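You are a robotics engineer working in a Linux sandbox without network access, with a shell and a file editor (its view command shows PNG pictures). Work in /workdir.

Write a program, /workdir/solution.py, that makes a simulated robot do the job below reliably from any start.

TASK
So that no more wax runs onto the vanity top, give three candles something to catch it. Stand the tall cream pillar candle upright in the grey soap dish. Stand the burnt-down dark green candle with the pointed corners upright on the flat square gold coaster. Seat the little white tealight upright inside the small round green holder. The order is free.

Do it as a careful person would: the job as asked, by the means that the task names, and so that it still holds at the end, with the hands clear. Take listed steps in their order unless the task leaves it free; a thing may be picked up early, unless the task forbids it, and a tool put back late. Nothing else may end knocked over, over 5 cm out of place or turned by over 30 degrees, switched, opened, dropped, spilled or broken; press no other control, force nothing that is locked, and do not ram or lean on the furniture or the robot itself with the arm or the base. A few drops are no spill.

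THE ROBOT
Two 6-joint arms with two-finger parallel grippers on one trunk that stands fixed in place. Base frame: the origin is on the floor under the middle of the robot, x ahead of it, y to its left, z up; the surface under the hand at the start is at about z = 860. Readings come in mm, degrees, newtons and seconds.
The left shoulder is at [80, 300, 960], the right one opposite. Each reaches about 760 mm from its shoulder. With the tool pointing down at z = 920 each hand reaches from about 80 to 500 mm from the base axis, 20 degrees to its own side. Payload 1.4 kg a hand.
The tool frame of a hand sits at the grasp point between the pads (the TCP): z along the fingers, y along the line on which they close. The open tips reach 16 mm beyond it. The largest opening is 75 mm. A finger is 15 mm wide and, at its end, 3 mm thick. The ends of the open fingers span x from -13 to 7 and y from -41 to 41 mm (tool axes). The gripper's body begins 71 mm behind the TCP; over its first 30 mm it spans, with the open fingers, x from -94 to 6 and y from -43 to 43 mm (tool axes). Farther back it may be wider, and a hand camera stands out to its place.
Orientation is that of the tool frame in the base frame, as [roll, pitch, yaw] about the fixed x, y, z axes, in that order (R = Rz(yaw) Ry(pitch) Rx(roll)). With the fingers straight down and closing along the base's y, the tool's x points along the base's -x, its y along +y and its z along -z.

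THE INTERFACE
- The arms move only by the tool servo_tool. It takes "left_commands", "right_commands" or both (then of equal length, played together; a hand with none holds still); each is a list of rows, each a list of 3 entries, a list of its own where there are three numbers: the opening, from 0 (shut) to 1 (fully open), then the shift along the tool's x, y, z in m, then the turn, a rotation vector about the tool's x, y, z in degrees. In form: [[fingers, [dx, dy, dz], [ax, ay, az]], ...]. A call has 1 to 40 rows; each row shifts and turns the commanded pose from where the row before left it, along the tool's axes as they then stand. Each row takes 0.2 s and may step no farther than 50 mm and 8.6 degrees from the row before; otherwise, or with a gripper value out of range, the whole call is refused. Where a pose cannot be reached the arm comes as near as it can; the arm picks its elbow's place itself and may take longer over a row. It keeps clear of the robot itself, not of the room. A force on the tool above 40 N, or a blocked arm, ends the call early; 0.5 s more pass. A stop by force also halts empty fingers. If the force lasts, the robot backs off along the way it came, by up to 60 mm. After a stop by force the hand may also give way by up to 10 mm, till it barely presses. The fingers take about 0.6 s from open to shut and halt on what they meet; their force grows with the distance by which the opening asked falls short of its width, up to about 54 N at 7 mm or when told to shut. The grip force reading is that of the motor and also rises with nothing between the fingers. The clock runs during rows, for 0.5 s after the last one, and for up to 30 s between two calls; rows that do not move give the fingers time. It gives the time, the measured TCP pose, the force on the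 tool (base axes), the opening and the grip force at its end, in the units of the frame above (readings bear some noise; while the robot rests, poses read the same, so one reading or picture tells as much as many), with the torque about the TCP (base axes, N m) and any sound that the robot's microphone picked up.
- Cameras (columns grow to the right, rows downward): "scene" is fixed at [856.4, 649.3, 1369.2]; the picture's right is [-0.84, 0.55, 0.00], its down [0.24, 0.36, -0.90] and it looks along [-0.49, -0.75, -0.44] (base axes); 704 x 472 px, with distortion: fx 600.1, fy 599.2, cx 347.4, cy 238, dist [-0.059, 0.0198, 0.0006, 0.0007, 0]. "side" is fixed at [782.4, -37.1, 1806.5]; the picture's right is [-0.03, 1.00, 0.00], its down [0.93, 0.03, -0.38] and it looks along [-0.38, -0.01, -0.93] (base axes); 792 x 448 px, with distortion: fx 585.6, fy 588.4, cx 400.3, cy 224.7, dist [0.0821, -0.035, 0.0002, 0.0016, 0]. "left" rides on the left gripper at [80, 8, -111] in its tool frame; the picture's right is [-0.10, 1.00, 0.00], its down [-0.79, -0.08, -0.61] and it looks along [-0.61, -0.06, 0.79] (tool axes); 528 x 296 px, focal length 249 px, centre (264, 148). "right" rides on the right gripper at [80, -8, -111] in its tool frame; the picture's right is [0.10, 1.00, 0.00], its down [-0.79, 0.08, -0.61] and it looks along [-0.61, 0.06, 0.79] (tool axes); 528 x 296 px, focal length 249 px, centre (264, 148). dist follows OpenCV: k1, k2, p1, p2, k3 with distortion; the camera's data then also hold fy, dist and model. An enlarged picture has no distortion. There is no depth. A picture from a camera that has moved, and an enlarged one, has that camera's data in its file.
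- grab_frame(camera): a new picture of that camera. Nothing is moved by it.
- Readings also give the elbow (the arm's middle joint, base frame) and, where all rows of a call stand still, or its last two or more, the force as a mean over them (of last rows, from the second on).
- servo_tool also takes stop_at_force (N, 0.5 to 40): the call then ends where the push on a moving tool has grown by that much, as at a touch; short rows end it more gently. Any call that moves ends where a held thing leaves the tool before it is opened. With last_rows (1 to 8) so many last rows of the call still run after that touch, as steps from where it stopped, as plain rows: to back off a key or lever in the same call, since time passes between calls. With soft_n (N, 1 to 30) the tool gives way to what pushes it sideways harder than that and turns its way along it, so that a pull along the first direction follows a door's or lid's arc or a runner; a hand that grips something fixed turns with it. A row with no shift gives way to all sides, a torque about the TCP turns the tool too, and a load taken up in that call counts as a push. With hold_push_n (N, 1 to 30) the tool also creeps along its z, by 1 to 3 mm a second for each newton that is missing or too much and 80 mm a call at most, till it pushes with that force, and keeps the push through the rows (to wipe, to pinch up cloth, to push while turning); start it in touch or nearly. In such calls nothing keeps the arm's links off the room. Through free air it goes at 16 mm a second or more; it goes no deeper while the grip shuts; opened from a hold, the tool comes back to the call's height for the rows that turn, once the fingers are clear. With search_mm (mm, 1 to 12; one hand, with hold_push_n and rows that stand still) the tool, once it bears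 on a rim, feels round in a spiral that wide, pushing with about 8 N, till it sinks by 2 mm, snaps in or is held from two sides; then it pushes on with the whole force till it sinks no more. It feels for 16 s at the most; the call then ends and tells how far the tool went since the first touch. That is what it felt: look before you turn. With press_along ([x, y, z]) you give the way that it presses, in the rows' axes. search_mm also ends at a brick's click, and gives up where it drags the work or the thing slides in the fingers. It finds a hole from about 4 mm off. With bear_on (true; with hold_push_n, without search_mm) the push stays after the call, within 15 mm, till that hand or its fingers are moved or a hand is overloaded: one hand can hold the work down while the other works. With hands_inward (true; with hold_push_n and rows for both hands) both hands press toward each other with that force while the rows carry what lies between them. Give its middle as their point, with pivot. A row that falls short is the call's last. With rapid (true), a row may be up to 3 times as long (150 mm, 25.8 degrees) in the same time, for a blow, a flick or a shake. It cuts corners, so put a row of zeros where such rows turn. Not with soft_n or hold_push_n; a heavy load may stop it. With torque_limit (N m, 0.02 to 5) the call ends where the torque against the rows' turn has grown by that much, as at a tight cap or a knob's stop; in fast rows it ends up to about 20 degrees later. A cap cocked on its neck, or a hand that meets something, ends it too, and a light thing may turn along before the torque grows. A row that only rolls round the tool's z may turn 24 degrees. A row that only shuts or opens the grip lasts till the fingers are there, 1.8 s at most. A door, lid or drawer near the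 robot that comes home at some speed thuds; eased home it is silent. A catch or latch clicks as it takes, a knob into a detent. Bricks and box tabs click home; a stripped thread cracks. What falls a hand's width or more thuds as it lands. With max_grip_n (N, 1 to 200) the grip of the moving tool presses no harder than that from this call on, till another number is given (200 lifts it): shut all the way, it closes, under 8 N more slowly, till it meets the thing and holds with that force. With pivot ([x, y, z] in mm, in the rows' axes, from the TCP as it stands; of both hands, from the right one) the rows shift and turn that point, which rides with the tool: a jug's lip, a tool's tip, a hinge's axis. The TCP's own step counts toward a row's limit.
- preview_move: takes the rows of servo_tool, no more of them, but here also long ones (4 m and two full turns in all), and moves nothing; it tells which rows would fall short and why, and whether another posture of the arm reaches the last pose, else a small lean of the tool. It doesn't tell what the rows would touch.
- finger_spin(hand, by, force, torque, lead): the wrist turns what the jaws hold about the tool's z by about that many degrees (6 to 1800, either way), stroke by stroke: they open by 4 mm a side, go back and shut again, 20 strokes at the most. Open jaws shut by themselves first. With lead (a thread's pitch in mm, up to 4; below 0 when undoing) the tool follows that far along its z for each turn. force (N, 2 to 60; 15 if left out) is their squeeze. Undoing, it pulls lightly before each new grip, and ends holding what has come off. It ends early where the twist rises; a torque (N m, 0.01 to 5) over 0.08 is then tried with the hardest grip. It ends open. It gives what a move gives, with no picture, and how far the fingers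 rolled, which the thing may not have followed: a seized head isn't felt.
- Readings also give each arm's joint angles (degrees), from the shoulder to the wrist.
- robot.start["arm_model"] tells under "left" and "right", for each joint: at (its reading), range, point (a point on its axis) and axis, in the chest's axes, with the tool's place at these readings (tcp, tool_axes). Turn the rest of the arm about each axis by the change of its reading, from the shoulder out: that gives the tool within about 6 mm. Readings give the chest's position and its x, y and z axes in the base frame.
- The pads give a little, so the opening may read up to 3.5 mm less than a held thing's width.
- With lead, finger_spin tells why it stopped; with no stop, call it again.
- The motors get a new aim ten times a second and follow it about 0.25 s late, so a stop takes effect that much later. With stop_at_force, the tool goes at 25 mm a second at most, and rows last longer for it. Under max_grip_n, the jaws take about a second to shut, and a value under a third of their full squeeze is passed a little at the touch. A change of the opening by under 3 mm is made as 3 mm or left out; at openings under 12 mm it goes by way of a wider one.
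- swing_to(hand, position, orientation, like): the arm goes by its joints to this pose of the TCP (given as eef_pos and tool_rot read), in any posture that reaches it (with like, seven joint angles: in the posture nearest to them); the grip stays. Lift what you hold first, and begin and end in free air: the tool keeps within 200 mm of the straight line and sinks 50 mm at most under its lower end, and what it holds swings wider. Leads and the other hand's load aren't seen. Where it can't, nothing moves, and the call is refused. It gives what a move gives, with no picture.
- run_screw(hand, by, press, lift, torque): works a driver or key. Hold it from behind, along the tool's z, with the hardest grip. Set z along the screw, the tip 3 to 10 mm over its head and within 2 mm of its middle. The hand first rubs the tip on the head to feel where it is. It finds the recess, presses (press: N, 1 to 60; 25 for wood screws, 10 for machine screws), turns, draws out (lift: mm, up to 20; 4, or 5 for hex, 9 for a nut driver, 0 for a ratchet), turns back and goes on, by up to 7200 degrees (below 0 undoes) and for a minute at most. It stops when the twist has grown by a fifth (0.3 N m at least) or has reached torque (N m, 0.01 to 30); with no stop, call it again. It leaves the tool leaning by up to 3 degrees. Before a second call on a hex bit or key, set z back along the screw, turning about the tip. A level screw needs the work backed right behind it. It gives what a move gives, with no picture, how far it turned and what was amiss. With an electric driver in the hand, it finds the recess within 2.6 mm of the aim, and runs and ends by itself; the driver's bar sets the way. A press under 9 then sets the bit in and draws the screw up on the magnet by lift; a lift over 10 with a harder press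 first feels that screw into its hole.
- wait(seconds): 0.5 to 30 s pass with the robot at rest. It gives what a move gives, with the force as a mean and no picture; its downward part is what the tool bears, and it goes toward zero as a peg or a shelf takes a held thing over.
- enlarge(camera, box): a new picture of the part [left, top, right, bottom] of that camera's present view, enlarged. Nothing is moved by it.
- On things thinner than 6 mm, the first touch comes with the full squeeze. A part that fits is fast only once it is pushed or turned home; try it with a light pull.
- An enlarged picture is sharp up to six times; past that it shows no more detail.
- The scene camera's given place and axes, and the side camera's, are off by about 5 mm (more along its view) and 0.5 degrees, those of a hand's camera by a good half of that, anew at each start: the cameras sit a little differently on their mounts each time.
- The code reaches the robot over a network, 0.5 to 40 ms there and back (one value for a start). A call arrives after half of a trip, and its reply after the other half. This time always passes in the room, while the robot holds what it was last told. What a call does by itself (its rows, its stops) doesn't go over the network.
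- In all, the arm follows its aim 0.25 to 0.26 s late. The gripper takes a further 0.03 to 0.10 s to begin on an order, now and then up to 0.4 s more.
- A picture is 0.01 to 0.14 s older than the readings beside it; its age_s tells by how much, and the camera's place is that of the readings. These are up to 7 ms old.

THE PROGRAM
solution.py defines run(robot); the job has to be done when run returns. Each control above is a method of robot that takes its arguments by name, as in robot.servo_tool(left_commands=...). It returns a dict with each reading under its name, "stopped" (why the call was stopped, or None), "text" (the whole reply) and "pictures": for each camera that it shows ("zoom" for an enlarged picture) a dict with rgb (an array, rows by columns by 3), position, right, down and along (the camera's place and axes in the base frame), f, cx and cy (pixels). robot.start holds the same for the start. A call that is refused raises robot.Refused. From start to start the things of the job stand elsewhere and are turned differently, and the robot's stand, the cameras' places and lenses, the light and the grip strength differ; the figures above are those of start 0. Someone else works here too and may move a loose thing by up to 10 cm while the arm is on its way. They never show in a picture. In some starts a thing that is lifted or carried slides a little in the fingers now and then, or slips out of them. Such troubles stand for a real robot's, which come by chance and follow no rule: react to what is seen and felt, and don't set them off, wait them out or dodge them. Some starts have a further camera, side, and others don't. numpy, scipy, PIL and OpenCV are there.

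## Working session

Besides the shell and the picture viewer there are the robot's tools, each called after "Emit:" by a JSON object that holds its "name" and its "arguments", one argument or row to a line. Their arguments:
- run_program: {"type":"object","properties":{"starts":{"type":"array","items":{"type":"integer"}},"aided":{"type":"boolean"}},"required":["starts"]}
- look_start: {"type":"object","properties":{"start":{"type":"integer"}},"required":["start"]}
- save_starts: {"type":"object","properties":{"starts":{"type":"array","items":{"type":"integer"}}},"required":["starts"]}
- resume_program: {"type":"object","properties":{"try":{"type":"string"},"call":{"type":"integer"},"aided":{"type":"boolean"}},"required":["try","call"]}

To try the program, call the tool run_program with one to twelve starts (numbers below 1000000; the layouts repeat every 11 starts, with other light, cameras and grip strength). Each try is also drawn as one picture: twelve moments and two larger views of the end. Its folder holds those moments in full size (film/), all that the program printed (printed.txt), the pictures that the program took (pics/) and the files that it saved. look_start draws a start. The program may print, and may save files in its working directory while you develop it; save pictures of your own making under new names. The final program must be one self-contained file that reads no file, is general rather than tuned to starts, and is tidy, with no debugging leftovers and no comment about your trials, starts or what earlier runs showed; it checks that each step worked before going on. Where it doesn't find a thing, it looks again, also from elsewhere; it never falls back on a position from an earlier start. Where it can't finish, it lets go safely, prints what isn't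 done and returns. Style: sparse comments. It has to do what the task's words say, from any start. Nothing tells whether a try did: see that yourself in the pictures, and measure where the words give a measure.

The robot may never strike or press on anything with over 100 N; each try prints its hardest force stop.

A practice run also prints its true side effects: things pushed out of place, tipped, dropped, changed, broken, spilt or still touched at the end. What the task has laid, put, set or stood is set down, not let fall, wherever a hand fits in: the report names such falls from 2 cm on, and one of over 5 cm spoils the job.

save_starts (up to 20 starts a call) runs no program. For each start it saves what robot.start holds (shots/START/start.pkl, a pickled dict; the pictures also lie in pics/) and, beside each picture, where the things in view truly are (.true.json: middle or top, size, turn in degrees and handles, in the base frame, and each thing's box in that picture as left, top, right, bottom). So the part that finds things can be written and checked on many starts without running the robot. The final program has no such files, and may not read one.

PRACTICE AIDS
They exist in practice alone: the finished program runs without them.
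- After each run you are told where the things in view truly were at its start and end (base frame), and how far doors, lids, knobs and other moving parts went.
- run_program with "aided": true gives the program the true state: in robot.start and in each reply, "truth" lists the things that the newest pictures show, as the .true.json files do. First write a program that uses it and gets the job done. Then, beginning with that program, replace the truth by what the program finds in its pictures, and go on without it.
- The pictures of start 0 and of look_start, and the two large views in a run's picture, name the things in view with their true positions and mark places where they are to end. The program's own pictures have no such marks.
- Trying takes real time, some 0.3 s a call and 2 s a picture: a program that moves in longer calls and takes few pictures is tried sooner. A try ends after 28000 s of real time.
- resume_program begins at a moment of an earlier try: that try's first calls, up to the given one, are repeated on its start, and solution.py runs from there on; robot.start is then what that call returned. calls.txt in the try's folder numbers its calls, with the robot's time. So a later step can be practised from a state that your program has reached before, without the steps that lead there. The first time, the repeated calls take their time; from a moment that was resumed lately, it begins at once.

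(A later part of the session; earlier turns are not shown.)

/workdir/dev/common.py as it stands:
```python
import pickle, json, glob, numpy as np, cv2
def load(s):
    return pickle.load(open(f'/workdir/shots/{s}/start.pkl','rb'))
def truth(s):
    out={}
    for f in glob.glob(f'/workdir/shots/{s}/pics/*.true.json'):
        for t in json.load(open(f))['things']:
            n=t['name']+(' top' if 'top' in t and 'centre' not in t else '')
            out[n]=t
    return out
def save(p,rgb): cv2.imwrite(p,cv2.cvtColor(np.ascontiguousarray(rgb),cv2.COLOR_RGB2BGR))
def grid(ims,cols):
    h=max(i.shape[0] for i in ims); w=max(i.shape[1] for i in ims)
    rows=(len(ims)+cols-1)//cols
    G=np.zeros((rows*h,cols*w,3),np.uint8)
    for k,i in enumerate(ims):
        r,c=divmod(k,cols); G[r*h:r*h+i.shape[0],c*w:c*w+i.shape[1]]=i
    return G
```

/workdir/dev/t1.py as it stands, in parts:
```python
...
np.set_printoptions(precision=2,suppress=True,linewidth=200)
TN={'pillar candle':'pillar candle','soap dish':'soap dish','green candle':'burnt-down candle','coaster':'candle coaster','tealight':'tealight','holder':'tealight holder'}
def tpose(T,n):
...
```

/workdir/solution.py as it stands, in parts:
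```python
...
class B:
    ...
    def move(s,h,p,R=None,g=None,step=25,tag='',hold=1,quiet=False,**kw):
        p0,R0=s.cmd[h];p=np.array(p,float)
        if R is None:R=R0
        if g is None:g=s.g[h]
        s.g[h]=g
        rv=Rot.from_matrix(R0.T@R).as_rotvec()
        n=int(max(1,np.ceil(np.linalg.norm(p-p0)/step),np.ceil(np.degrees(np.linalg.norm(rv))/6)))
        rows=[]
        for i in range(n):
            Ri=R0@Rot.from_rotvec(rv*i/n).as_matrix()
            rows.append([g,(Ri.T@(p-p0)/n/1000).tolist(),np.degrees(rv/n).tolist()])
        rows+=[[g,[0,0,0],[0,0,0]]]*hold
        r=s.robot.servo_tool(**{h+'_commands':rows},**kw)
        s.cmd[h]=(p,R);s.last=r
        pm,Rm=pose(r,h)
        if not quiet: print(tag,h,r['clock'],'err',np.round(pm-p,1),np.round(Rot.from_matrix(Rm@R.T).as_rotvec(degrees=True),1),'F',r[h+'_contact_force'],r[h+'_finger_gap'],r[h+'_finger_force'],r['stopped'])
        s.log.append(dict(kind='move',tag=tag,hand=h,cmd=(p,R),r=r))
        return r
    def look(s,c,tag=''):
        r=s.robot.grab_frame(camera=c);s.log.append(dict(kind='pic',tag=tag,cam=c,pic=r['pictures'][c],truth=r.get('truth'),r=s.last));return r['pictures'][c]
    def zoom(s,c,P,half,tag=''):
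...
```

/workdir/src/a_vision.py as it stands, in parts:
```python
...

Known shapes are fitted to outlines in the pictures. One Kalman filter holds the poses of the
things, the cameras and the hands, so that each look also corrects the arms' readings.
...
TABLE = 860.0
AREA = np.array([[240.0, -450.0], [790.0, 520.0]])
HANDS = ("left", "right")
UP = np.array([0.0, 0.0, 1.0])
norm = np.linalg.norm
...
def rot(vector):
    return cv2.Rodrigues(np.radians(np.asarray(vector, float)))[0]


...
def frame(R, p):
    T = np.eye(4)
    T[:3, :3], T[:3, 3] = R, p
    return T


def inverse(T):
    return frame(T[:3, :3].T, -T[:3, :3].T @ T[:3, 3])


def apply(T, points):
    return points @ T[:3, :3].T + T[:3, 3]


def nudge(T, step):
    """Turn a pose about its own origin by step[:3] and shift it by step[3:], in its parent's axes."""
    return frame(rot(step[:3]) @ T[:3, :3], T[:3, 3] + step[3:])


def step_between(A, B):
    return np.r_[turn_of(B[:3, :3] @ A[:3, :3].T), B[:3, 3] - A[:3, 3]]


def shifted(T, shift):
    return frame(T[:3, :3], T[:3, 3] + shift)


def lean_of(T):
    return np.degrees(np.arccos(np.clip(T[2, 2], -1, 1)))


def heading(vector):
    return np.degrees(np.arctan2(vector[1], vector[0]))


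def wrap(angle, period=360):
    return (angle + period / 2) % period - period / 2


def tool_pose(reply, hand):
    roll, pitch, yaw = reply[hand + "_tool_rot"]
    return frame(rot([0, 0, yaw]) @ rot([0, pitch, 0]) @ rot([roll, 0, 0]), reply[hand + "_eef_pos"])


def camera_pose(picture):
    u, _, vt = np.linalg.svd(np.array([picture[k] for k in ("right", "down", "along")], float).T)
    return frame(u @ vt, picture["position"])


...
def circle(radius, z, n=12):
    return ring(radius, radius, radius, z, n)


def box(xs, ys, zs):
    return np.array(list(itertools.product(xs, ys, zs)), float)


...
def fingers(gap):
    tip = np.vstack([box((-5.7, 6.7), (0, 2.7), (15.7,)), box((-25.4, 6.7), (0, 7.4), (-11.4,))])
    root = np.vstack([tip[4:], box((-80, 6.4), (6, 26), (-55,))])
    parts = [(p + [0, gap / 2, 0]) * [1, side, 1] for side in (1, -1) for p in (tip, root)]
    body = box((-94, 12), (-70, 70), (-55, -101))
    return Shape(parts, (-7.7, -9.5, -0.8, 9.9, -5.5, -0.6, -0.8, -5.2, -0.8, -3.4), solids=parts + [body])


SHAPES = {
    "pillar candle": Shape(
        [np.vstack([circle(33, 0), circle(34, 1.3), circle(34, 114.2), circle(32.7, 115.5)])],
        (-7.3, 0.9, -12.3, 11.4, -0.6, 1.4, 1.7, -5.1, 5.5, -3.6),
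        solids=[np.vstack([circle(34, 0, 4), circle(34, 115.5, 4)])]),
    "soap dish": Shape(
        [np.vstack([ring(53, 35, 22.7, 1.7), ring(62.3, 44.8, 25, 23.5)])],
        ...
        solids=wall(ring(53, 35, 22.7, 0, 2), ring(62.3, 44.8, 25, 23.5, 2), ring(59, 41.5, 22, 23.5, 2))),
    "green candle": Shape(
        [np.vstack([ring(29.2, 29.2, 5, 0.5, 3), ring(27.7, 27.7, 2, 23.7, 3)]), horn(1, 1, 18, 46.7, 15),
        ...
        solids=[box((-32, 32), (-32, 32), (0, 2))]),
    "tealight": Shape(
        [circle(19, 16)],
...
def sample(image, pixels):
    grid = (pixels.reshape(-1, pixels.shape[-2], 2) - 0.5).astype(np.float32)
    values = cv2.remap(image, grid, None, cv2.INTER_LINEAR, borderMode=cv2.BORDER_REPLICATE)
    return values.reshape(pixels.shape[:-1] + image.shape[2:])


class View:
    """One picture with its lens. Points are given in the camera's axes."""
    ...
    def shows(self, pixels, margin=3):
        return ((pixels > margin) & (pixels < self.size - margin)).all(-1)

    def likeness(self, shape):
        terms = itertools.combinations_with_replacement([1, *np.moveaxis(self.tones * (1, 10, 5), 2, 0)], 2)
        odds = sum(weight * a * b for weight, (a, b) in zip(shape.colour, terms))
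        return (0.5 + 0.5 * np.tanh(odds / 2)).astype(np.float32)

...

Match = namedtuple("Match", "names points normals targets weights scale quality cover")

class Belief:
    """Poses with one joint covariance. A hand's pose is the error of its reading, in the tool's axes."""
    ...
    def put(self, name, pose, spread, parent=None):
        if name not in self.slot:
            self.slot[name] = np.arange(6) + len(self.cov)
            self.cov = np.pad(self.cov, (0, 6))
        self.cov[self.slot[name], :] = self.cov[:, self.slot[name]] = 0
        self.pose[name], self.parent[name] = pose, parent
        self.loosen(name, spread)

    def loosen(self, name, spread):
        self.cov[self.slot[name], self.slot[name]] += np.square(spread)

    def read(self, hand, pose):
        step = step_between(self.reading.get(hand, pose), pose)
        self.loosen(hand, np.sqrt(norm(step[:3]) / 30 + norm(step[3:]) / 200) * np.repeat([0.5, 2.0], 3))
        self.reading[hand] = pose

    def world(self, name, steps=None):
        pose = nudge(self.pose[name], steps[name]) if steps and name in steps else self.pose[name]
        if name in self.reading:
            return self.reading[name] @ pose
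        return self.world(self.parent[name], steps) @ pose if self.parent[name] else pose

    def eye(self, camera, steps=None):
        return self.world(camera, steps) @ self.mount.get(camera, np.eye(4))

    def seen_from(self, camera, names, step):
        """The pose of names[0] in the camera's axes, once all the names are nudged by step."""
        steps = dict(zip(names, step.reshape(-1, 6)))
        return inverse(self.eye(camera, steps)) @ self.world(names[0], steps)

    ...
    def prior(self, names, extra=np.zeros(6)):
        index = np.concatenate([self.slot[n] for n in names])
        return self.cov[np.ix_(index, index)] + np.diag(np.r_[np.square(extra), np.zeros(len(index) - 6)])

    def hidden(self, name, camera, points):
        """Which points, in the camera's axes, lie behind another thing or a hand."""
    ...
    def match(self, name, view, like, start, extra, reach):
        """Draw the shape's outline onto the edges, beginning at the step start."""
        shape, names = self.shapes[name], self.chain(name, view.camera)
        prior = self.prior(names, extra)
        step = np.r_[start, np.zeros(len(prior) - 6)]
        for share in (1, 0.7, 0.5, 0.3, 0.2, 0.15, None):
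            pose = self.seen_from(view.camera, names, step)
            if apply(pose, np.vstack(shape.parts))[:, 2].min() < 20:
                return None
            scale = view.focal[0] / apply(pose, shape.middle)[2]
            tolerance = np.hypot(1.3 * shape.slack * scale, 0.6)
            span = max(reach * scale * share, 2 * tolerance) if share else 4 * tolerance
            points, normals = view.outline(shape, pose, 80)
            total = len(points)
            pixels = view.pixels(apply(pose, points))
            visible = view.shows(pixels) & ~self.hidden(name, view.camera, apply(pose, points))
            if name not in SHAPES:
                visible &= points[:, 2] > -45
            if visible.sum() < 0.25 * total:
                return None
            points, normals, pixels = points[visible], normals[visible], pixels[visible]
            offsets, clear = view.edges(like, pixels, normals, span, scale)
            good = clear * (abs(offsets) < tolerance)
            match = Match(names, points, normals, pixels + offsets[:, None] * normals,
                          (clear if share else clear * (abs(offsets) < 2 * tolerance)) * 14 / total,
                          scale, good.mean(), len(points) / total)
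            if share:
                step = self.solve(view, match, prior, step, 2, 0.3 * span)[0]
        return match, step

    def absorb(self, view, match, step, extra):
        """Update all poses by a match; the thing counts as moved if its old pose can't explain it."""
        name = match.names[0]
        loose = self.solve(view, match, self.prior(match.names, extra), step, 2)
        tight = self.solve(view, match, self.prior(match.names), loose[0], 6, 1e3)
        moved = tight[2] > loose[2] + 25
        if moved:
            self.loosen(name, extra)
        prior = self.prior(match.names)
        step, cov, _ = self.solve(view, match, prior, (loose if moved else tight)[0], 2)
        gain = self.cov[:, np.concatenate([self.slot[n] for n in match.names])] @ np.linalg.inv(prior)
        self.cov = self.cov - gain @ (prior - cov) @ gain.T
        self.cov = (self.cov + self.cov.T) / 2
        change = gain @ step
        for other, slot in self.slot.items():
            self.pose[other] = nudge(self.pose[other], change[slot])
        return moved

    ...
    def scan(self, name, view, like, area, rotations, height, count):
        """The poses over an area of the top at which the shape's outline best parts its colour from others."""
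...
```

```bash
cd /workdir/src; python - <<'E'
s=open('a_vision.py').read()
def rep(a,b):
    global s
    assert s.count(a)==1,(s.count(a),a)
    s=s.replace(a,b)
rep('''            good = clear * (abs(offsets) < tolerance)
''','''            colour = sample(like, pixels - max(2.5, 2.5 * scale) * normals).mean()
            good = clear * (abs(offsets) < tolerance) * min(1, colour / 0.5)
''')
rep('''        return match, step

''','''        return match._replace(step=step)

''')
rep('"names points normals targets weights scale quality cover"','"names step points normals targets weights scale quality cover"')
rep("match = Match(names, points,","match = Match(names, step, points,")
rep("def absorb(self, view, match, step, extra):","def absorb(self, view, match, extra):")
rep("self.prior(match.names, extra), step, 2)","self.prior(match.names, extra), match.step, 2)")
rep("return match._replace(step=step)","return match")
rep('''    def loosen(self, name, spread):''','''    def forget(self, name):
        self.put(name, None, np.zeros(6))
        del self.pose[name]

    def loosen(self, name, spread):''')
rep('''        for other, slot in self.slot.items():
            self.pose[other] = nudge(self.pose[other], change[slot])
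''','''        for other, pose in self.pose.items():
            self.pose[other] = nudge(pose, change[self.slot[other]])
''')
open('a_vision.py','w').write(s)
E
cat > b_robot.py <<'E'


# Spreads of a pose: turn about x, y, z, then shift along them.
STANDING = np.array([0.15, 0.15, 20, 25, 25, 0.25])
MOVED = np.array([0, 0, 90, 80, 80, 0])
SET_DOWN = np.array([5, 5, 5, 4, 4, 4])
GRIPPED = np.array([0.7, 1.5, 2, 1.5, 0.7, 1.5])
SLID = np.array([3, 10, 3, 10, 1.5, 10])


class Eyes:
    """Takes pictures and keeps the belief up to date with them."""

    def __init__(self, robot):
        self.robot, self.belief, self.lenses = robot, Belief(), {}
        for camera, picture in robot.start["pictures"].items():
            self.lenses[camera] = View(camera, picture)
            if camera in HANDS:
                reading = tool_pose(robot.start, camera)
                self.belief.put(camera, np.eye(4), [3, 3, 3, 6, 6, 6])
                self.belief.put(camera + " fingers", np.eye(4), [0.4, 0.4, 0.4, 2.5, 2, 4], camera)
                self.belief.mount[camera] = inverse(reading) @ camera_pose(picture)
            else:
                self.belief.put(camera, camera_pose(picture), [0.5, 0.5, 0.5, 7, 7, 7])
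        self.fixed = [camera for camera in self.lenses if camera not in HANDS]

    def take(self, camera, corners=None):
        if corners is None:
            picture = self.robot.grab_frame(camera=camera)["pictures"][camera]
        else:
            picture = self.robot.enlarge(camera=camera, box=corners)["pictures"]["zoom"]
        if camera in HANDS:
            self.belief.read(camera, camera_pose(picture) @ inverse(self.belief.mount[camera]))
        return View(camera, picture)

    def in_sight(self, name, camera):
        """The pixels of a thing's expected outline, if enough of it should show."""
        if name not in self.belief.pose:
            return None
        lens, shape = self.lenses[camera], self.belief.shapes[name]
        pose = inverse(self.belief.eye(camera)) @ self.belief.world(name)
        if apply(pose, shape.points)[:, 2].min() < 20:
            return None
        points = apply(pose, lens.outline(shape, pose, 40)[0])
        pixels = lens.pixels(points)
        visible = lens.shows(pixels) & ~self.belief.hidden(name, camera, points)
        return pixels if visible.mean() > 0.3 else None

    def take_of(self, camera, outlines):
        """A picture of these outlines, enlarged as far as is useful."""
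        size, pixels = self.lenses[camera].size, np.vstack(outlines)
        low, high = pixels.min(0).clip(0), np.minimum(pixels.max(0), size)
        share = max(((high - low + 60) / size).max(), 0.25)
        if share > 0.7:
            return self.take(camera)
        corner = np.clip((low + high - share * size) / 2, 0, size * (1 - share))
        return self.take(camera, [int(v) for v in (*corner, *(corner + share * size))])

    def best_match(self, name, view):
        belief, shape = self.belief, self.belief.shapes[name]
        pose, parent, like = belief.pose[name], belief.parent[name], view.likeness(shape)
        extra = SLID if parent else MOVED
        best = belief.match(name, view, like, np.zeros(6), extra, 6)
        if best and best.quality > 0.8:
            return best
        if parent:
            down = -belief.world(parent)[2, :3]
            starts = [np.r_[0, 0, 0, down * depth] for depth in (-6, 8, 16, 26)]
        else:
            turns = sorted(np.arange(-shape.period / 2, shape.period / 2, 15), key=abs) or [0]
            poses = belief.scan(name, view, like, pose[:2, 3] + [[-55], [55]],
                                [rot(UP * t) @ pose[:3, :3] for t in turns], pose[2, 3], 2 + shape.period // 120)
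            starts = [step_between(pose, other) for other in poses]

        def merit(match):
            change = norm(match.step[:3]) / 400 + norm(match.step[3:6]) / 400
            return match.quality * min(1, match.cover + 0.5) - min(change, 0.1)

        matches = [best] + [belief.match(name, view, like, start, extra, 6) for start in starts]
        return max(filter(None, matches), key=merit, default=None)

    def locate(self, name, view, least=0.55):
        match = self.best_match(name, view)
        if not match or match.quality < least or match.quality * match.cover < 0.25:
            return False
        held = self.belief.parent[name]
        self.belief.loosen(name, (0.02 if held else 0.004) * (SLID if held else MOVED))
        self.belief.absorb(view, match, SLID if held else MOVED)
        return True

    def find_fingers(self, hand):
        """Measure how the hand's camera sits relative to its fingers."""
        name, view = hand + " fingers", self.take(hand)
        match = self.belief.match(name, view, view.likeness(self.belief.shapes[name]), np.zeros(6), np.zeros(6), 7)
        if match and match.quality > 0.5:
            self.belief.absorb(view, match, np.zeros(6))

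    def look(self, names, cameras=None):
        """Update these things from the cameras that should see them; gives who saw each."""
        seen = {name: [] for name in names}
        for camera in cameras or [*self.fixed, *HANDS]:
            outlines = {name: self.in_sight(name, camera) for name in names}
            outlines = {name: pixels for name, pixels in outlines.items() if pixels is not None}
            if outlines:
                view = self.take_of(camera, list(outlines.values()))
                for name in outlines:
                    if self.locate(name, view):
                        seen[name].append(camera)
        return seen

    def search(self, name, view):
        """Look for a thing all over the top in a whole picture, and confirm it in an enlarged one."""
        belief, shape = self.belief, SHAPES[name]
        like = view.likeness(shape)
        rotations = [rot(UP * t) for t in np.arange(0, shape.period or 1, 15)]
        candidates = []
        for pose in belief.scan(name, view, like, AREA, rotations, TABLE, 5):
            belief.put(name, pose, STANDING)
            match = belief.match(name, view, like, np.zeros(6), MOVED, 6)
            if match and match.quality > 0.35:
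                candidates.append((match.quality, nudge(pose, match.step[:6])))
        for _, pose in sorted(candidates, key=lambda c: -c[0])[:2]:
            belief.put(name, pose, STANDING)
            outline = self.in_sight(name, view.camera)
            if outline is not None and self.locate(name, self.take_of(view.camera, [outline]), 0.65):
                return True
        belief.forget(name)
        return False


# ---------------------------------------------------------------- arms

class Trouble(Exception):
    pass


def tool_axes(azimuth, tilt):
    """Fingers closing level, pointing tilt away from straight down toward the azimuth."""
    return rot([0, 0, azimuth]) @ rot([0, -tilt, 0]) @ np.diag([-1.0, 1.0, -1.0])


def between(A, B, share):
    return nudge(A, share * step_between(A, B))


class Arm:
    """Moves the true grasp point. The joints are soft, so each command also makes up for the last miss."""

    def __init__(self, robot, belief, hand):
        self.robot, self.belief, self.hand = robot, belief, hand
        self.side = 1 if hand == "left" else -1
        self.base = np.array([60.0, 300.0 * self.side, 960.0])
        self.command = self.wanted = tool_pose(robot.start, hand)
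        self.opening, self.load = 1.0, None
        self.note(robot.start)

    def note(self, reply):
        self.gap = reply[self.hand + "_finger_gap"]
        self.belief.read(self.hand, tool_pose(reply, self.hand))
        self.belief.shapes[self.hand + " fingers"] = fingers(max(self.gap, 0))

    def pose(self):
        return self.belief.world(self.hand + " fingers")

    def reading_at(self, pose):
        return pose @ inverse(self.belief.pose[self.hand] @ self.belief.pose[self.hand + " fingers"])

    def azimuth_to(self, point):
        return heading(point - self.base)

    def reaches(self, pose):
        pose = self.reading_at(pose)
        wrist = apply(pose, np.array([-43.3, 0, -166.4])) - self.base
        out = np.r_[wrist[:2], 0] / norm(wrist[:2])
        pitch = np.arctan2(pose[:3, 2] @ out, -pose[2, 2])
        ahead, above = norm(wrist[:2]) - 20 - 74 * np.sin(pitch), wrist[2] + 74 * np.cos(pitch)
        span = np.hypot(ahead, above)
        if not 150 < span < 504 or abs(wrap(heading(pose[:3, 1]) - 90 - heading(out))) > 85:
            return False
        forearm = np.arctan2(above, ahead) - np.arccos((252.2 ** 2 + span ** 2 - 264 ** 2) / (2 * 252.2 * span))
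        return abs(np.degrees(forearm - pitch) + 76) < 83

    def send(self, rows, **options):
        reply = self.robot.servo_tool(**{self.hand + "_commands": rows}, **options)
        self.note(reply)
        if reply["stopped"]:
            self.command = self.wanted = self.belief.reading[self.hand]
            raise Trouble(f"the {self.hand} arm stopped: {reply['stopped']}")

    def drive(self, command, pace):
        step = step_between(self.command, command)
        count = int(max(norm(step[3:]) / pace, norm(step[:3]) / min(6, pace / 2))) + 1
        axes = [between(self.command, command, k / count)[:3, :3] for k in range(count)]
        rows = [[self.opening, (step[3:] @ R / count / 1000).tolist(), (step[:3] @ R / count).tolist()] for R in axes]
        self.command = command
        for first in range(0, count, 40):
            self.send(rows[first:first + 40])

    def move(self, pose, pace, gain=0.6):
        wanted = self.reading_at(pose)
        lead = step_between(self.wanted, self.command)
        lead += gain * step_between(self.belief.reading[self.hand], self.wanted)
        self.wanted = wanted
        self.drive(nudge(wanted, lead.clip(-np.array([4, 4, 4, 12, 12, 22]), [4, 4, 4, 12, 12, 40])), pace)

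    def swing(self, pose, pace=30):
        """A long move through free air."""
        self.wanted = self.reading_at(pose)
        self.drive(self.wanted, pace)

    def follow(self, pose, pace, leg=40):
        start = self.pose()
        legs = int(norm(step_between(start, pose)[3:]) / leg) + 1
        for k in range(legs):
            self.move(between(start, pose, (k + 1) / legs), pace)

    def settle(self, pose, level, vertical, tries=6):
        for _ in range(tries):
            miss = step_between(self.pose(), pose)
            if norm(miss[3:5]) < level and abs(miss[5]) < vertical and norm(miss[:3]) < 1:
                return True
            self.move(pose, 4)
        return False

    def set_gap(self, gap, **options):
        self.opening = gap / 75
        self.send([[self.opening, [0, 0, 0], [0, 0, 0]]] * 3, **options)

    def balls(self, gap):
        """The hand as balls [x, y, z, radius] in the tool's axes."""
        half = gap / 2
        points = np.vstack([box((-6, 7), (-half - 3, half + 3), (16,)),
                            box((-25, 7), (-half - 7, half + 7), (-11,)),
                            box((-50, 7), (-half - 16, half + 16), (-33,)),
                            box((-80, -37, 6), (-half - 26, half + 26), (-55,)),
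                            box((-94, -44, 6), (-60, -30, 0, 30, 60), (-71, -101, -150))])
        camera = np.array([[80, 8 * self.side, -111, 18], [45, 4 * self.side, -111, 10]])
        return np.vstack([np.c_[points, np.zeros(len(points))], camera])


# ---------------------------------------------------------------- the job

Job = namedtuple("Job", "candle catcher floor width opening force tilts back rise play")
JOBS = [
    Job("pillar candle", "soap dish", floor=9, width=68, opening=75, force=200, tilts=range(33, 62, 3),
        back=80, rise=15, play=(18, 7)),
    Job("green candle", "coaster", floor=2, width=58, opening=75, force=40, tilts=range(30, 57, 2),
        back=60, rise=55, play=(7, 7)),
    Job("tealight", "holder", floor=8, width=38, opening=58, force=15, tilts=range(15, 52, 3),
        back=25, rise=55, play=(4.5, 4.5)),
]


class Worker:
    def __init__(self, robot):
        self.eyes = Eyes(robot)
        self.belief = self.eyes.belief
        self.arms = [Arm(robot, self.belief, hand) for hand in HANDS]

    # ---- room to move

    def clearance(self, arm, pose, gap, skip=()):
        """The least distance from the hand and its load, at this pose, to the things on the top."""
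        balls = arm.balls(gap)
        if arm.load:
            points = apply(inverse(arm.pose()) @ self.belief.world(arm.load), SHAPES[arm.load].points)
            balls = np.vstack([balls, np.c_[points, np.zeros(len(points))]])
        points, least = apply(pose, balls[:, :3]), np.inf
        for name, shape in SHAPES.items():
            if name in self.belief.pose and name != arm.load and name not in skip:
                x, y, z = apply(inverse(self.belief.world(name)), points).T
                apart = np.hypot((np.hypot(x, y) - shape.radius).clip(0), (z - shape.height).clip(0))
                least = min(least, (apart - balls[:, 3]).min())
        return least

    @staticmethod
    def camera_height(pose):
        return apply(pose, np.array([80, 0, -111]))[2] - 15 - TABLE

    def route(self, arm, goal, margin):
        """The lowest way to the goal, over or round what stands between."""
        start = arm.pose()
        across = np.cross(UP, goal[:3, 3] - start[:3, 3])
        across /= norm(across) + 1e-9
        options = itertools.product(range(0, 200, 10), (0, 45, -45, 90, -90) if arm.load else (0,))
        best, most = [goal], -np.inf
        for lift, detour in sorted(options, key=lambda o: o[0] + abs(o[1]) / 4):
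            level = min(start[2, 3], goal[2, 3]) + lift
            a, b = (shifted(end, UP * max(0, level - end[2, 3])) for end in (start, goal))
            way = [a, shifted(between(a, b, 0.5), across * detour), b] if detour else [a, b]
            poses = [between(p, q, t) for p, q in zip(way, way[1:]) for t in np.linspace(0, 1, 16)]
            if all(arm.reaches(pose) for pose in poses[1:]):
                room = min(self.clearance(arm, pose, arm.gap) for pose in poses)
                if room > most:
                    best, most = way + [goal], room
                if room > margin:
                    break
        return [q for p, q in zip([start] + best, best) if norm(step_between(p, q)) > 1]

    def travel(self, arm, goal):
        for pose in self.route(arm, goal, 32):
            arm.swing(pose)

    def park(self, arm, azimuth=30, x=300, y=330, tilt=35):
        self.travel(arm, frame(tool_axes(-arm.side * azimuth, tilt), [x, arm.side * y, 1070]))

    # ---- finding things

    def prepare(self):
        for arm in self.arms:
            arm.swing(shifted(arm.pose(), [-20, 0, 130]))
            self.park(arm)
            self.eyes.find_fingers(arm.hand)

    def search(self, names, cameras):
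        for camera in cameras:
            if names:
                view = self.eyes.take(camera)
                names = [name for name in names if not self.eyes.search(name, view)]
        return names

    def find(self, names):
        """Make sure of these things: where they were last, else anywhere, else from other viewpoints."""
        missing = [name for name, cameras in self.eyes.look(names).items() if not cameras]
        lost = self.search(missing, [*self.eyes.fixed, *HANDS])
        for viewpoint in ((0, 300, 300, 20), (50, 380, 250, 40), (10, 420, 130, 35), (30, 250, 250, 10)):
            for arm in self.arms:
                if lost and all(other.pose()[2, 3] > 1020 for other in self.arms) and not arm.load:
                    self.park(arm, *viewpoint)
                    self.eyes.look([name for name in SHAPES if name not in lost], [arm.hand])
                    lost = self.search(lost, [arm.hand, *self.eyes.fixed])
                    self.park(arm)
        if missing:
            self.eyes.look([name for name in missing if name not in lost])
        return lost

    def require(self, name):
        if self.find([name]):
            raise Trouble(f"the {name} is not in sight")

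    # ---- planning

    def grasp_pose(self, job, azimuth, tilt, spot):
        R = tool_axes(azimuth, tilt)
        if job.candle == "tealight":
            # The tips can't follow it into the holder, so they take it by its upper half.
            on_axis, lowest = R @ [1, 0, 16], R @ [6.7, 0, 16]
            return frame(R, spot + [-on_axis[0], -on_axis[1], 7 - lowest[2]])
        return frame(R, spot + UP * (75 if job.candle == "pillar candle" else 26))

    @staticmethod
    def stand_off(job, pose, share=1.0):
        ahead = np.cross(pose[:3, 1], UP)
        return shifted(pose, share * (job.rise * UP - job.back * ahead / norm(ahead)))

    def pose_cost(self, arm, job, pose, skew, skip):
        """How awkward a grasp or release at this pose is, with its ways in and out."""
        way = [self.stand_off(job, pose, share) for share in (0, 0.3, 0.6, 1)]
        if self.camera_height(pose) < 7 or not all(arm.reaches(p) for p in way + [shifted(pose, UP * 55)]):
            return np.inf
        room = min(self.clearance(arm, p, job.opening, skip) for p in way)
        azimuth = heading(pose[:3, 1]) - 90
        return (np.inf if room < 4 else 1.5 * max(0, 25 - room) + 0.8 * abs(skew)
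                + 0.15 * abs(wrap(azimuth - arm.azimuth_to(pose[:3, 3]))))

    def best_pose(self, arm, job, tilt, spot, square_to, most_skew):
        """The cheapest grasp of a candle at this spot, as (cost, azimuth)."""
        options = [(np.inf, 0)]
        for azimuth in arm.azimuth_to(spot) + np.arange(-72, 73, 3):
            skew = wrap(azimuth - heading(self.belief.world(square_to)[:3, 0]), 90) * (job.candle == "green candle")
            if abs(skew) <= most_skew:
                pose = self.grasp_pose(job, azimuth, tilt, spot)
                options.append((self.pose_cost(arm, job, pose, skew, (job.candle, square_to)), azimuth))
        return min(options)

    def seat(self, job):
        return self.belief.world(job.catcher)[:3, 3] + UP * job.floor

    def plan(self, job):
        spot, options = self.belief.world(job.candle)[:3, 3], []
        for arm, tilt in itertools.product(self.arms, job.tilts):
            taking, azimuth = self.best_pose(arm, job, tilt, spot, job.candle, 12)
            if taking < np.inf:
                # A little less tilt should do as well, since the readings are not yet exact.
                putting = [self.best_pose(arm, job, t, self.seat(job), job.catcher, 30)[0] for t in (tilt, tilt - 3)]
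                options.append((taking + putting[0] + tilt + 15 * (putting[1] == np.inf), arm, azimuth, tilt))
        cost, *plan = min(options, key=lambda o: o[0], default=[np.inf])
        if cost == np.inf:
            raise Trouble(f"no hand has room and reach for the {job.candle}")
        return plan

    # ---- picking

    def approach(self, job):
        """Bring open fingers round the candle; gives the arm, or None if the candle was moved meanwhile."""
        arm, azimuth, tilt = self.plan(job)
        planned = self.belief.world(job.candle)

        def grasp():
            return self.grasp_pose(job, azimuth, tilt, self.belief.world(job.candle)[:3, 3])

        def still_there(cameras):
            if not self.eyes.look([job.candle], cameras)[job.candle] and not self.eyes.look([job.candle])[job.candle]:
                return False
            change = step_between(planned, self.belief.world(job.candle))
            return norm(change[3:]) < 20 and (not SHAPES[job.candle].period or abs(wrap(change[2], 90)) < 7)

        self.active = arm
        self.travel(arm, shifted(self.stand_off(job, grasp()), UP * 15))
        self.eyes.look([name for name in SHAPES if name != job.candle], [arm.hand])
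        arm.set_gap(job.opening)
        for share in (1, 0.55, 0):
            if not still_there([arm.hand]):
                return None
            goal = self.stand_off(job, grasp(), share)
            arm.follow(goal, 8, 25)
            arm.settle(goal, 1.2, 3 if share else 1.5)
        if not still_there([arm.hand]):
            return None
        arm.settle(grasp(), 1.5, 2)
        return arm

    def grip(self, arm, job):
        arm.set_gap(0, max_grip_n=job.force)
        if abs(arm.gap - job.width) > 7:
            raise Trouble(f"the fingers missed the {job.candle}")
        # The squeeze centres the candle between the pads and squares it to them.
        held = inverse(arm.pose()) @ self.belief.world(job.candle)
        if SHAPES[job.candle].period:
            held = held @ frame(rot(UP * wrap(heading(held[1, :3]), 90)), np.zeros(3))
        held[1, 3] = 0
        self.belief.put(job.candle, self.belief.pose[arm.hand + " fingers"] @ held, GRIPPED, arm.hand)
        arm.load = job.candle
        self.eyes.look([job.candle], [arm.hand])

    # ---- placing

    def hand_for(self, arm, point, yaw):
        """The hand's pose at which its load stands upright on this point."""
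        return frame(rot(UP * yaw), point) @ inverse(self.belief.world(arm.load)) @ arm.pose()

    def release_yaw(self, arm, job):
        now, options = heading(self.belief.world(arm.load)[:3, 0]), []
        for yaw in now + np.arange(-120, 121, 2):
            skew = wrap(yaw - heading(self.belief.world(job.catcher)[:3, 0]), 90) * (job.candle == "green candle")
            pose = self.hand_for(arm, self.seat(job), yaw)
            options.append((self.pose_cost(arm, job, pose, skew, (job.catcher,)) + 0.03 * abs(yaw - now), yaw))
        cost, yaw = min(options)
        if cost == np.inf:
            raise Trouble(f"the {job.catcher} is out of this grip's reach")
        return yaw

    def check_load(self, arm, job):
        if arm.gap < job.width - 22:
            raise Trouble(f"the {job.candle} slipped out")

    def carry(self, arm, job):
        """Hold the candle over its catcher; gives its yaw there."""
        over = UP * (max(SHAPES[job.catcher].height, 10) - job.floor + 16)
        for _ in range(4):
            self.check_load(arm, job)
            seat, yaw = self.seat(job), self.release_yaw(arm, job)
            way = self.route(arm, self.hand_for(arm, seat + over, yaw), 13)
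            for pose in way:
                arm.follow(pose, 12)
                arm.settle(pose, 4, 4)
                self.check_load(arm, job)
            if not self.eyes.look([job.catcher, job.candle])[job.catcher]:
                self.require(job.catcher)
            if norm(self.seat(job) - seat) < 15:
                return yaw
        raise Trouble(f"the {job.catcher} doesn't stay put")

    def offset(self, job):
        """The candle's foot from its seat, in the catcher's axes."""
        return apply(inverse(self.belief.world(job.catcher)), self.belief.world(job.candle)[:3, 3]) - UP * job.floor

    def line_up(self, arm, job, yaw):
        """Centre the candle just over the catcher's rim; False if the catcher has gone."""
        over = UP * (SHAPES[job.catcher].height - job.floor + 7)
        tolerance = 0.7 if job.candle == "tealight" else 1.3
        for _ in range(5):
            seat = self.seat(job)
            arm.settle(self.hand_for(arm, seat + over, yaw), 0.6 * tolerance, 2.5)
            self.check_load(arm, job)
            if not self.eyes.look([job.catcher, job.candle])[job.catcher] or norm(self.seat(job) - seat) > 12:
                return False
            if norm(self.offset(job)[:2]) < tolerance and lean_of(self.belief.world(job.candle)) < 2:
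                break
        return True

    def lower(self, arm, point, yaw):
        """Lower the load to this point, or until it bears on something near it."""
        goal = self.hand_for(arm, point, yaw)
        arm.follow(shifted(goal, UP * 3), 3, 8)
        for _ in range(6):
            before = arm.pose()[2, 3]
            if before < goal[2, 3] + 0.7:
                break
            arm.move(goal, 2)

    def release(self, arm, job):
        name, pose = arm.load, self.belief.world(arm.load)
        arm.load = None
        self.belief.put(name, pose, SET_DOWN)
        arm.set_gap(job.opening)
        self.withdraw(arm, job)

    def withdraw(self, arm, job):
        start = arm.pose()
        arm.wanted = self.belief.reading[arm.hand]
        if job.candle != "pillar candle":
            start = shifted(start, UP * 12)
            arm.follow(start, 5)
        arm.follow(self.stand_off(job, start), 10, 30)

    def place(self, arm, job):
        lifted = shifted(arm.pose(), UP * 26)
        self.belief.loosen(arm.hand, np.repeat([1.0, 2.5], 3) * (job.width / 68) ** 2)
        arm.follow(lifted, 5, 14)
        arm.settle(lifted, 4, 4)
        self.eyes.look([job.catcher, job.candle])
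        for _ in range(4):
            yaw = self.carry(arm, job)
            if self.line_up(arm, job, yaw):
                depth = -2.0
                if job.candle == "tealight":
                    tips = apply(arm.pose(), np.array([6.7, 0, 16]))[2] - self.belief.world(job.candle)[2, 3]
                    depth = max(0, SHAPES[job.catcher].height + 1 - tips - job.floor)
                self.lower(arm, self.seat(job) + UP * depth, yaw)
                self.check_load(arm, job)
                seen = self.eyes.look([job.catcher, job.candle])[job.catcher]
                x, y, z = self.offset(job)
                if seen and abs(x) < job.play[0] - 1.5 and abs(y) < job.play[1] - 1.5 and z < max(depth, 0) + 4:
                    self.release(arm, job)
                    self.belief.pose[job.candle][2, 3] = self.seat(job)[2]
                    return
            arm.follow(shifted(arm.pose(), UP * 20), 5)
            self.require(job.catcher)
        raise Trouble(f"the {job.candle} won't go in")

    # ---- the whole

    def is_done(self, job):
        if job.candle not in self.belief.pose or job.catcher not in self.belief.pose:
            return False
        x, y, z = self.offset(job)
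        return (abs(x) < job.play[0] and abs(y) < job.play[1] and abs(z) < 4
                and lean_of(self.belief.world(job.candle)) < 7)

    def do(self, job):
        for _ in range(4):
            self.require(job.candle)
            self.require(job.catcher)
            arm = self.approach(job)
            if arm:
                self.grip(arm, job)
                self.place(arm, job)
                self.eyes.look([job.catcher, job.candle], [arm.hand])
                return
            self.withdraw(self.active, job)
            self.park(self.active)
        raise Trouble(f"the {job.candle} doesn't stay put")

    def clear(self, job, failed):
        arm = self.active
        if arm is None:
            return
        if arm.load and arm.gap > job.width - 22:
            pose = self.belief.world(arm.load)
            self.lower(arm, np.r_[pose[:2, 3], TABLE - 2], heading(pose[:3, 0]))
            self.release(arm, job)
        elif failed:
            if arm.load:
                pose = self.belief.world(arm.load)
                self.belief.put(arm.load, frame(rot(UP * heading(pose[:3, 0])), np.r_[pose[:2, 3], TABLE]), STANDING)
                arm.load = None
            arm.set_gap(job.opening)
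            self.withdraw(arm, job)
        arm.set_gap(75)
        self.park(arm)
        self.active = None


def run(robot):
    worker = Worker(robot)
    worker.active = None
    worker.prepare()
    worker.find(list(SHAPES))
    for _ in range(3):
        for job in JOBS:
            if not worker.is_done(job):
                failed = False
                try:
                    worker.do(job)
                except Trouble as trouble:
                    print(trouble)
                    failed = True
                worker.clear(job, failed)
                worker.find([job.catcher, job.candle])
        if all(worker.is_done(job) for job in JOBS):
            break
    for job in JOBS:
        print(("Done" if worker.is_done(job) else "NOT done") + f": the {job.candle} on the {job.catcher}")
E
cat > z_dbg.py <<'E'


# ======== development only
import pickle, time, traceback
np.set_printoptions(precision=1, suppress=True, linewidth=200)
TN={'pillar candle':'pillar candle','soap dish':'soap dish','green candle':'burnt-down candle','coaster':'candle coaster','tealight':'tealight','holder':'tealight holder'}
DBG={'log':[],'tiles':[],'truth':{},'out':open('trace.txt','w'),'n':0,'clock':0}
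def dprint(*a): print(*a,file=DBG['out'],flush=True)
def overlay(rgb,px,m,tol,text='',size=200):
    c=(px.max(0)+px.min(0))/2;r=(px.max(0)-px.min(0)).max()*.66+3;k=size/2/r
    A=np.array([[k,0,size/2-c[0]*k+(k-1)/2],[0,k,size/2-c[1]*k+(k-1)/2]])
    im=cv2.warpAffine(np.ascontiguousarray(rgb),A,(size,size),flags=cv2.INTER_LINEAR)
    if m is not None:
      res=((m.targets-px)*m.normals).sum(1)
      for u,t,w,e in zip(px,m.targets,m.weights,res):
        f=lambda p:tuple(np.round(((p-c)*k+size/2-.5)*16).astype(int))
        g=abs(e)<tol and w>.5*m.weights.max()
        cv2.circle(im,f(u),14,(0,255,255) if g else (255,0,0),-1,cv2.LINE_AA,4)
    for i,l in enumerate(text.split('\n')):
        cv2.putText(im,l,(3,12+13*i),0,.4,(0,0,0),3);cv2.putText(im,l,(3,12+13*i),0,.4,(255,255,255),1)
    return im
class Rec:
    def __init__(s,robot): s.r=robot;s.start=robot.start;s.Refused=robot.Refused;DBG['log'].append(('start',{},robot.start));s.tr(robot.start)
    def tr(s,r):
        for t in r.get('truth') or []:
            if 'centre' in t: DBG['truth'][t['name']]=t
        DBG['clock']=r.get('clock',DBG['clock'])
    def __getattr__(s,k):
        def f(**kw):
            r=getattr(s.r,k)(**kw);DBG['log'].append((k,kw,r));DBG['n']+=1;s.tr(r)
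            if k=='servo_tool' and (r['stopped'] or 'short' in r['text'] or 'reach' in r['text'] or 'sound' in r['text']):
                dprint('   TEXT',[l for l in r['text'].split('\n') if not l.startswith(('left_','right_','chest','clock'))])
            return r
        return f
def _wrap(cls,name,after=None,before=None):
    old=getattr(cls,name)
    def new(self,*a,**k):
        if before: before(self,*a,**k)
        r=old(self,*a,**k)
        if after: after(self,r,*a,**k)
        return r
    setattr(cls,name,new)
def _tile(b,name,view,m,text):
    sh=b.shapes[name]
    if m is None:
        px=view.pixels(apply(inverse(b.eye(view.camera))@b.world(name),sh.points)).clip(-200,900);tol=0
    else:
        px=view.pixels(apply(b.seen_from(view.camera,m.names,m.step),m.points));tol=np.hypot(1.3*sh.slack*m.scale,.6)
    DBG['tiles'].append(overlay(view.rgb.clip(0,255).astype(np.uint8),px,m,tol,'t%d c%d %s\n%s'%(len(DBG['tiles']),DBG['n'],view.camera,text)))
def _bm(self,m,name,view):
    DBG['m']=m;DBG['moved']=None;DBG['was']=self.belief.world(name)
    _tile(self.belief,name,view,m,name[:6]+(' q%.2f c%.2f'%(m.quality,m.cover) if m else ' none'))
_wrap(Eyes,'best_match',_bm)
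def _ab(self,r,view,m,extra):
    DBG['moved']=r
    if m.names[0] not in SHAPES:
        dprint('   fingers',m.names[0],'q%.2f'%m.quality,step_between(np.eye(4),self.pose[m.names[0]]))
_wrap(Belief,'absorb',_ab,lambda self,view,m,extra:m.names[0] in SHAPES or _tile(self,m.names[0],view,m,'q%.2f'%m.quality))
def _loc(self,ok,name,view,least=0):
    m=DBG['m'];b=self.belief;W=b.world(name);t=DBG['truth'].get(TN[name]);e=''
    if t and 'foot_top_z' in t:
        mid=apply(W,np.array([0,-1.5*(name=='green candle'),t['size'][2]/2]));e='err %s tilt %s'%(mid-t['centre'],t['tilt'])
    dprint('   t%d c%d see %-6s %-5s'%(len(DBG['tiles'])-1,DBG['n'],name[:6],view.camera),'q%.2f c%.2f'%(m.quality,m.cover) if m else 'none','ok' if ok else 'FAIL','MOVED' if DBG['moved'] else '',W[:3,3],'yaw%.0f lean%.1f'%(heading(W[:3,0]),lean_of(W)),'d%.1f'%norm(W[:3,3]-DBG['was'][:3,3]),e,
           ('H %s'%step_between(np.eye(4),b.pose[view.camera])) if view.camera in HANDS and ok else '')
_wrap(Eyes,'locate',_loc)
def _send(self,r,rows,**k):
    rep=DBG['log'][-1][2];rd=self.belief.reading[self.hand]
    dprint('  c%d %.0fs mv %s n%d at'%(DBG['n'],DBG['clock'],self.hand[0],len(rows)),self.pose()[:3,3],'miss',step_between(self.wanted,rd),'lead',step_between(self.wanted,self.command)[3:],'gap',self.gap,rep[self.hand+'_finger_force'],'F',rep[self.hand+'_contact_force'])
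_wrap(Arm,'send',_send)
for _n in [k for k in ('prepare','find','approach','grip','carry','line_up','lower','release','withdraw','park','clear','stand_up','set_aside') if hasattr(Worker,k)]:
    _wrap(Worker,_n,None,lambda self,*a,_n=_n,**k:dprint('#',_n,*[getattr(x,'candle',getattr(x,'hand',x)) for x in a]))
_wrap(Worker,'plan',lambda self,r,job:dprint('# plan',*[getattr(x,'hand',x) for x in r]))
_wrap(Worker,'is_done',lambda self,r,job:dprint('# done?',job.candle,r,*((self.offset(job),'lean %.1f'%lean_of(self.belief.world(job.candle))) if job.candle in self.belief.pose and job.catcher in self.belief.pose else ())))
_ti=Trouble.__init__
def _tinit(self,*a): _ti(self,*a);dprint('# TROUBLE',*a)
Trouble.__init__=_tinit
_run=run
def run(robot):
    t0=time.process_time()
    try: _run(Rec(robot))
    except Exception: traceback.print_exc();dprint(traceback.format_exc())
    print('calls',DBG['n'],'pics',sum(l[0] in('grab_frame','enlarge') for l in DBG['log']),'clock',DBG['clock'],'cpu %.0f'%(time.process_time()-t0))
    if not getattr(robot,'replay',0): pickle.dump(DBG['log'],open('log.pkl','wb'))
    pickle.dump(DBG['tiles'],open('tiles.pkl','wb'))
E
cat > ../dev/mk.sh <<'E'
cd /workdir/src
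if [ "$1" = final ]; then cat a_vision.py b_robot.py > ../solution.py; else cat a_vision.py b_robot.py z_dbg.py > ../solution.py; fi
python -m py_compile ../solution.py && wc -l ../solution.py
E
bash ../dev/mk.sh; cd ../dev; cat > t3.py <<'E'
import sys,os,time; os.chdir('/tmp'); sys.path.insert(0,'/workdir'); sys.path.insert(0,'/workdir/dev')
from solution import *
from common import load,truth
class R: pass
for s in range(11):
    r=R();r.start=load(s);T=truth(s);w=Worker(r);o=[];t0=time.time()
    for n in SHAPES:
        t=T[TN[n]];w.belief.put(n,frame(rot([0,0,t['yaw']+90*(n=='green candle')]),[t['centre'][0],t['centre'][1],860]),STANDING)
    for j in JOBS:
        try:
            a,az,tilt=w.plan(j);o.append('%s az%4.0f t%d ->%s'%(a.hand[0],az,tilt,np.array(w.best_pose(a,j,tilt,w.seat(j),j.catcher,30))))
        except Trouble as e:o.append(str(e))
        w.belief.pose[j.candle][:3,3]=w.seat(j)
    print(s,' | '.join(o),'%.0fs'%(time.time()-t0))
E
python t3.py
```

```text
1141 ../solution.py
0 l az -21 t54 ->[  0.  -16.2] | r az   7 t42 ->[3.7 0.2] | r az   2 t30 ->[ 0. 24.] 4s
1 l az -20 t36 ->[0.  0.7] | r az   2 t42 ->[2.4 0.2] | l az -40 t33 ->[  0. -25.] 6s
2 l az -15 t39 ->[0.  8.8] | r az  -6 t54 ->[ 3.5 -0.4] | l az -39 t24 ->[  0.  -21.9] 6s
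3 l az  -7 t36 ->[0.  6.5] | r az   9 t48 ->[ 3.5 -0.4] | l az -38 t15 ->[  0. -28.] 7s
4 l az  -4 t51 ->[0.  1.4] | r az   6 t52 ->[ 3.2 -1.2] | r az  24 t33 ->[ 0. 35.] 4s
5 l az -14 t42 ->[0.  2.9] | r az   2 t42 ->[2.4 0.2] | l az -30 t15 ->[  0.  -33.6] 7s
6 l az -16 t33 ->[  0.  -10.8] | r az   2 t42 ->[5.4 0.2] | r az  18 t15 ->[ 0.  43.2] 7s
7 l az -15 t48 ->[ 0.  -9.4] | r az  -1 t48 ->[ 1.7 -0.4] | r az  16 t36 ->[ 0.  41.8] 4s
8 l az -12 t33 ->[0.  4.6] | r az   9 t38 ->[4.5 1.7] | l az -36 t15 ->[  0.  -43.7] 9s
9 l az  -7 t42 ->[0.  9.4] | no hand has room and reach for the green candle | l az -49 t39 ->[  0.  -25.7] 5s
10 l az -11 t33 ->[0.  0.7] | r az   0 t50 ->[ 3.5 -0.4] | l az -38 t15 ->[  0.  -24.2] 7s
```

```bash
cd /workdir/dev; cat > t4.py <<'E'
import sys,os,time; os.chdir('/tmp'); sys.path.insert(0,'/workdir'); sys.path.insert(0,'/workdir/dev')
from solution import *
from common import load,truth
def span(pose,base):
        wrist = apply(pose, np.array([-43.3, 0, -166.4])) - base
        out = np.r_[wrist[:2], 0] / norm(wrist[:2])
        pitch = np.arctan2(pose[:3, 2] @ out, -pose[2, 2])
        ahead, above = norm(wrist[:2]) - 20 - 74 * np.sin(pitch), wrist[2] + 74 * np.cos(pitch)
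        return np.hypot(ahead, above)
for base,azs in(([60,-300,960.],(0,6,12,16)),([60,300,960.],(0,-12))):
 for az in azs:
  print(base,az,[(t,[int(span(frame(tool_axes(az,t),[650,19.5,z]),base)) for z in(886,921,941)],int(Worker.camera_height(frame(tool_axes(az,t),[650,19.5,886])))) for t in(50,52,54,56,58)])
E
python t4.py; grep -h -i -A3 "short\|reach" /workdir/runs/00*/printed.txt | head -20
```

```text
[60, -300, 960.0] 0 [(50, [526, 535, 541], 21), (52, [519, 528, 534], 16), (54, [512, 521, 527], 11), (56, [506, 514, 520], 6), (58, [499, 507, 513], 1)]
[60, -300, 960.0] 6 [(50, [519, 528, 534], 21), (52, [512, 520, 526], 16), (54, [505, 513, 519], 11), (56, [498, 506, 512], 6), (58, [491, 499, 505], 1)]
[60, -300, 960.0] 12 [(50, [513, 522, 528], 21), (52, [506, 515, 521], 16), (54, [499, 507, 513], 11), (56, [492, 500, 506], 6), (58, [485, 493, 499], 1)]
[60, -300, 960.0] 16 [(50, [511, 520, 526], 21), (52, [503, 512, 518], 16), (54, [496, 504, 510], 11), (56, [489, 497, 503], 6), (58, [482, 490, 496], 1)]
[60, 300, 960.0] 0 [(50, [505, 514, 521], 21), (52, [498, 507, 513], 16), (54, [491, 500, 506], 11), (56, [484, 493, 499], 6), (58, [478, 486, 492], 1)]
[60, 300, 960.0] -12 [(50, [494, 503, 510], 21), (52, [487, 496, 502], 16), (54, [479, 488, 494], 11), (56, [472, 481, 487], 6), (58, [466, 474, 479], 1)]
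```

```bash
cd /workdir/src; cat > ../dev/ed.py <<'E'
class Ed:
    def __init__(s,f): s.f='/workdir/src/'+f;s.s=open(s.f).read()
    def __call__(s,a,b):
        assert s.s.count(a)==1,(s.s.count(a),a)
        s.s=s.s.replace(a,b);open(s.f,'w').write(s.s)
    def between(s,a,b,new):
        assert s.s.count(a)==1,(s.s.count(a),a)
        i=s.s.index(a);j=s.s.index(b,i+len(a)) if b else len(s.s)
        s.s=s.s[:i]+new+s.s[j:];open(s.f,'w').write(s.s)
E
cd ../dev; python - <<'E'
from ed import Ed
r=Ed('b_robot.py')
r('''        return frame(R, spot + UP * (75 if job.candle == "pillar candle" else 26))

    @staticmethod
    def stand_off(job, pose, share=1.0):
        ahead = np.cross(pose[:3, 1], UP)
        return shifted(pose, share * (job.rise * UP - job.back * ahead / norm(ahead)))
''','''        if job.candle == "green candle":
            return drawn_back(frame(R, spot), 5, 26)
        return frame(R, spot + UP * 75)

    @staticmethod
    def stand_off(job, pose, share=1.0):
        return drawn_back(pose, share * job.back, share * job.rise)
''')
r('''def between(A, B, share):''','''def drawn_back(pose, back, up):
    ahead = np.cross(pose[:3, 1], UP)
    return shifted(pose, up * UP - back * ahead / norm(ahead))


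def between(A, B, share):''')
r("way + [shifted(pose, UP * 55)]","way + [drawn_back(pose, 12, job.lift)]")
r("lifted = shifted(arm.pose(), UP * 26)","lifted = drawn_back(arm.pose(), 10, 26)")
r("tilts back rise play","tilts back rise lift play")
r("rise=15,","rise=15, lift=60,");r("back=60, rise=55,","back=60, rise=55, lift=36,");r("back=25, rise=55,","back=25, rise=55, lift=45,")
E
bash mk.sh; python t3.py
```

```text
1147 ../solution.py
0 l az -21 t51 ->[  0.  -16.2] | r az   1 t38 ->[0.6 0.2] | r az   2 t27 ->[ 0. 24.] 5s
1 l az -20 t33 ->[0.  0.7] | r az  -1 t38 ->[2.4 0.2] | l az -40 t30 ->[  0. -25.] 8s
2 l az -15 t39 ->[0.  8.8] | r az   0 t46 ->[ 3.5 -0.4] | l az -39 t21 ->[  0.  -21.9] 7s
3 l az  -7 t36 ->[0.  6.5] | r az   9 t42 ->[ 3.5 -0.4] | l az -38 t15 ->[  0. -28.] 8s
4 l az  -4 t48 ->[0.  1.4] | r az   6 t46 ->[3.2 1.8] | r az  24 t27 ->[ 0. 35.] 5s
5 l az -14 t39 ->[0.  2.9] | r az  -1 t38 ->[2.4 0.2] | l az -30 t15 ->[  0.  -33.6] 8s
6 l az -16 t33 ->[  0.  -10.8] | r az  -1 t38 ->[2.4 0.2] | r az  18 t15 ->[ 0.  43.2] 7s
7 l az -15 t45 ->[ 0.  -9.4] | r az  -1 t42 ->[ 1.7 -0.4] | r az  13 t30 ->[ 0.  41.8] 5s
8 l az -12 t33 ->[0.  4.6] | r az   3 t34 ->[4.6 1.7] | l az -36 t15 ->[  0.  -43.7] 10s
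9 l az  -7 t39 ->[0.  9.4] | r az   4 t54 ->[18.1 78.8] | l az -49 t33 ->[  0.  -25.7] 5s
10 l az -11 t33 ->[0.  0.7] | r az   3 t44 ->[ 3.5 -0.4] | l az -38 t15 ->[  0.  -24.2] 8s
```

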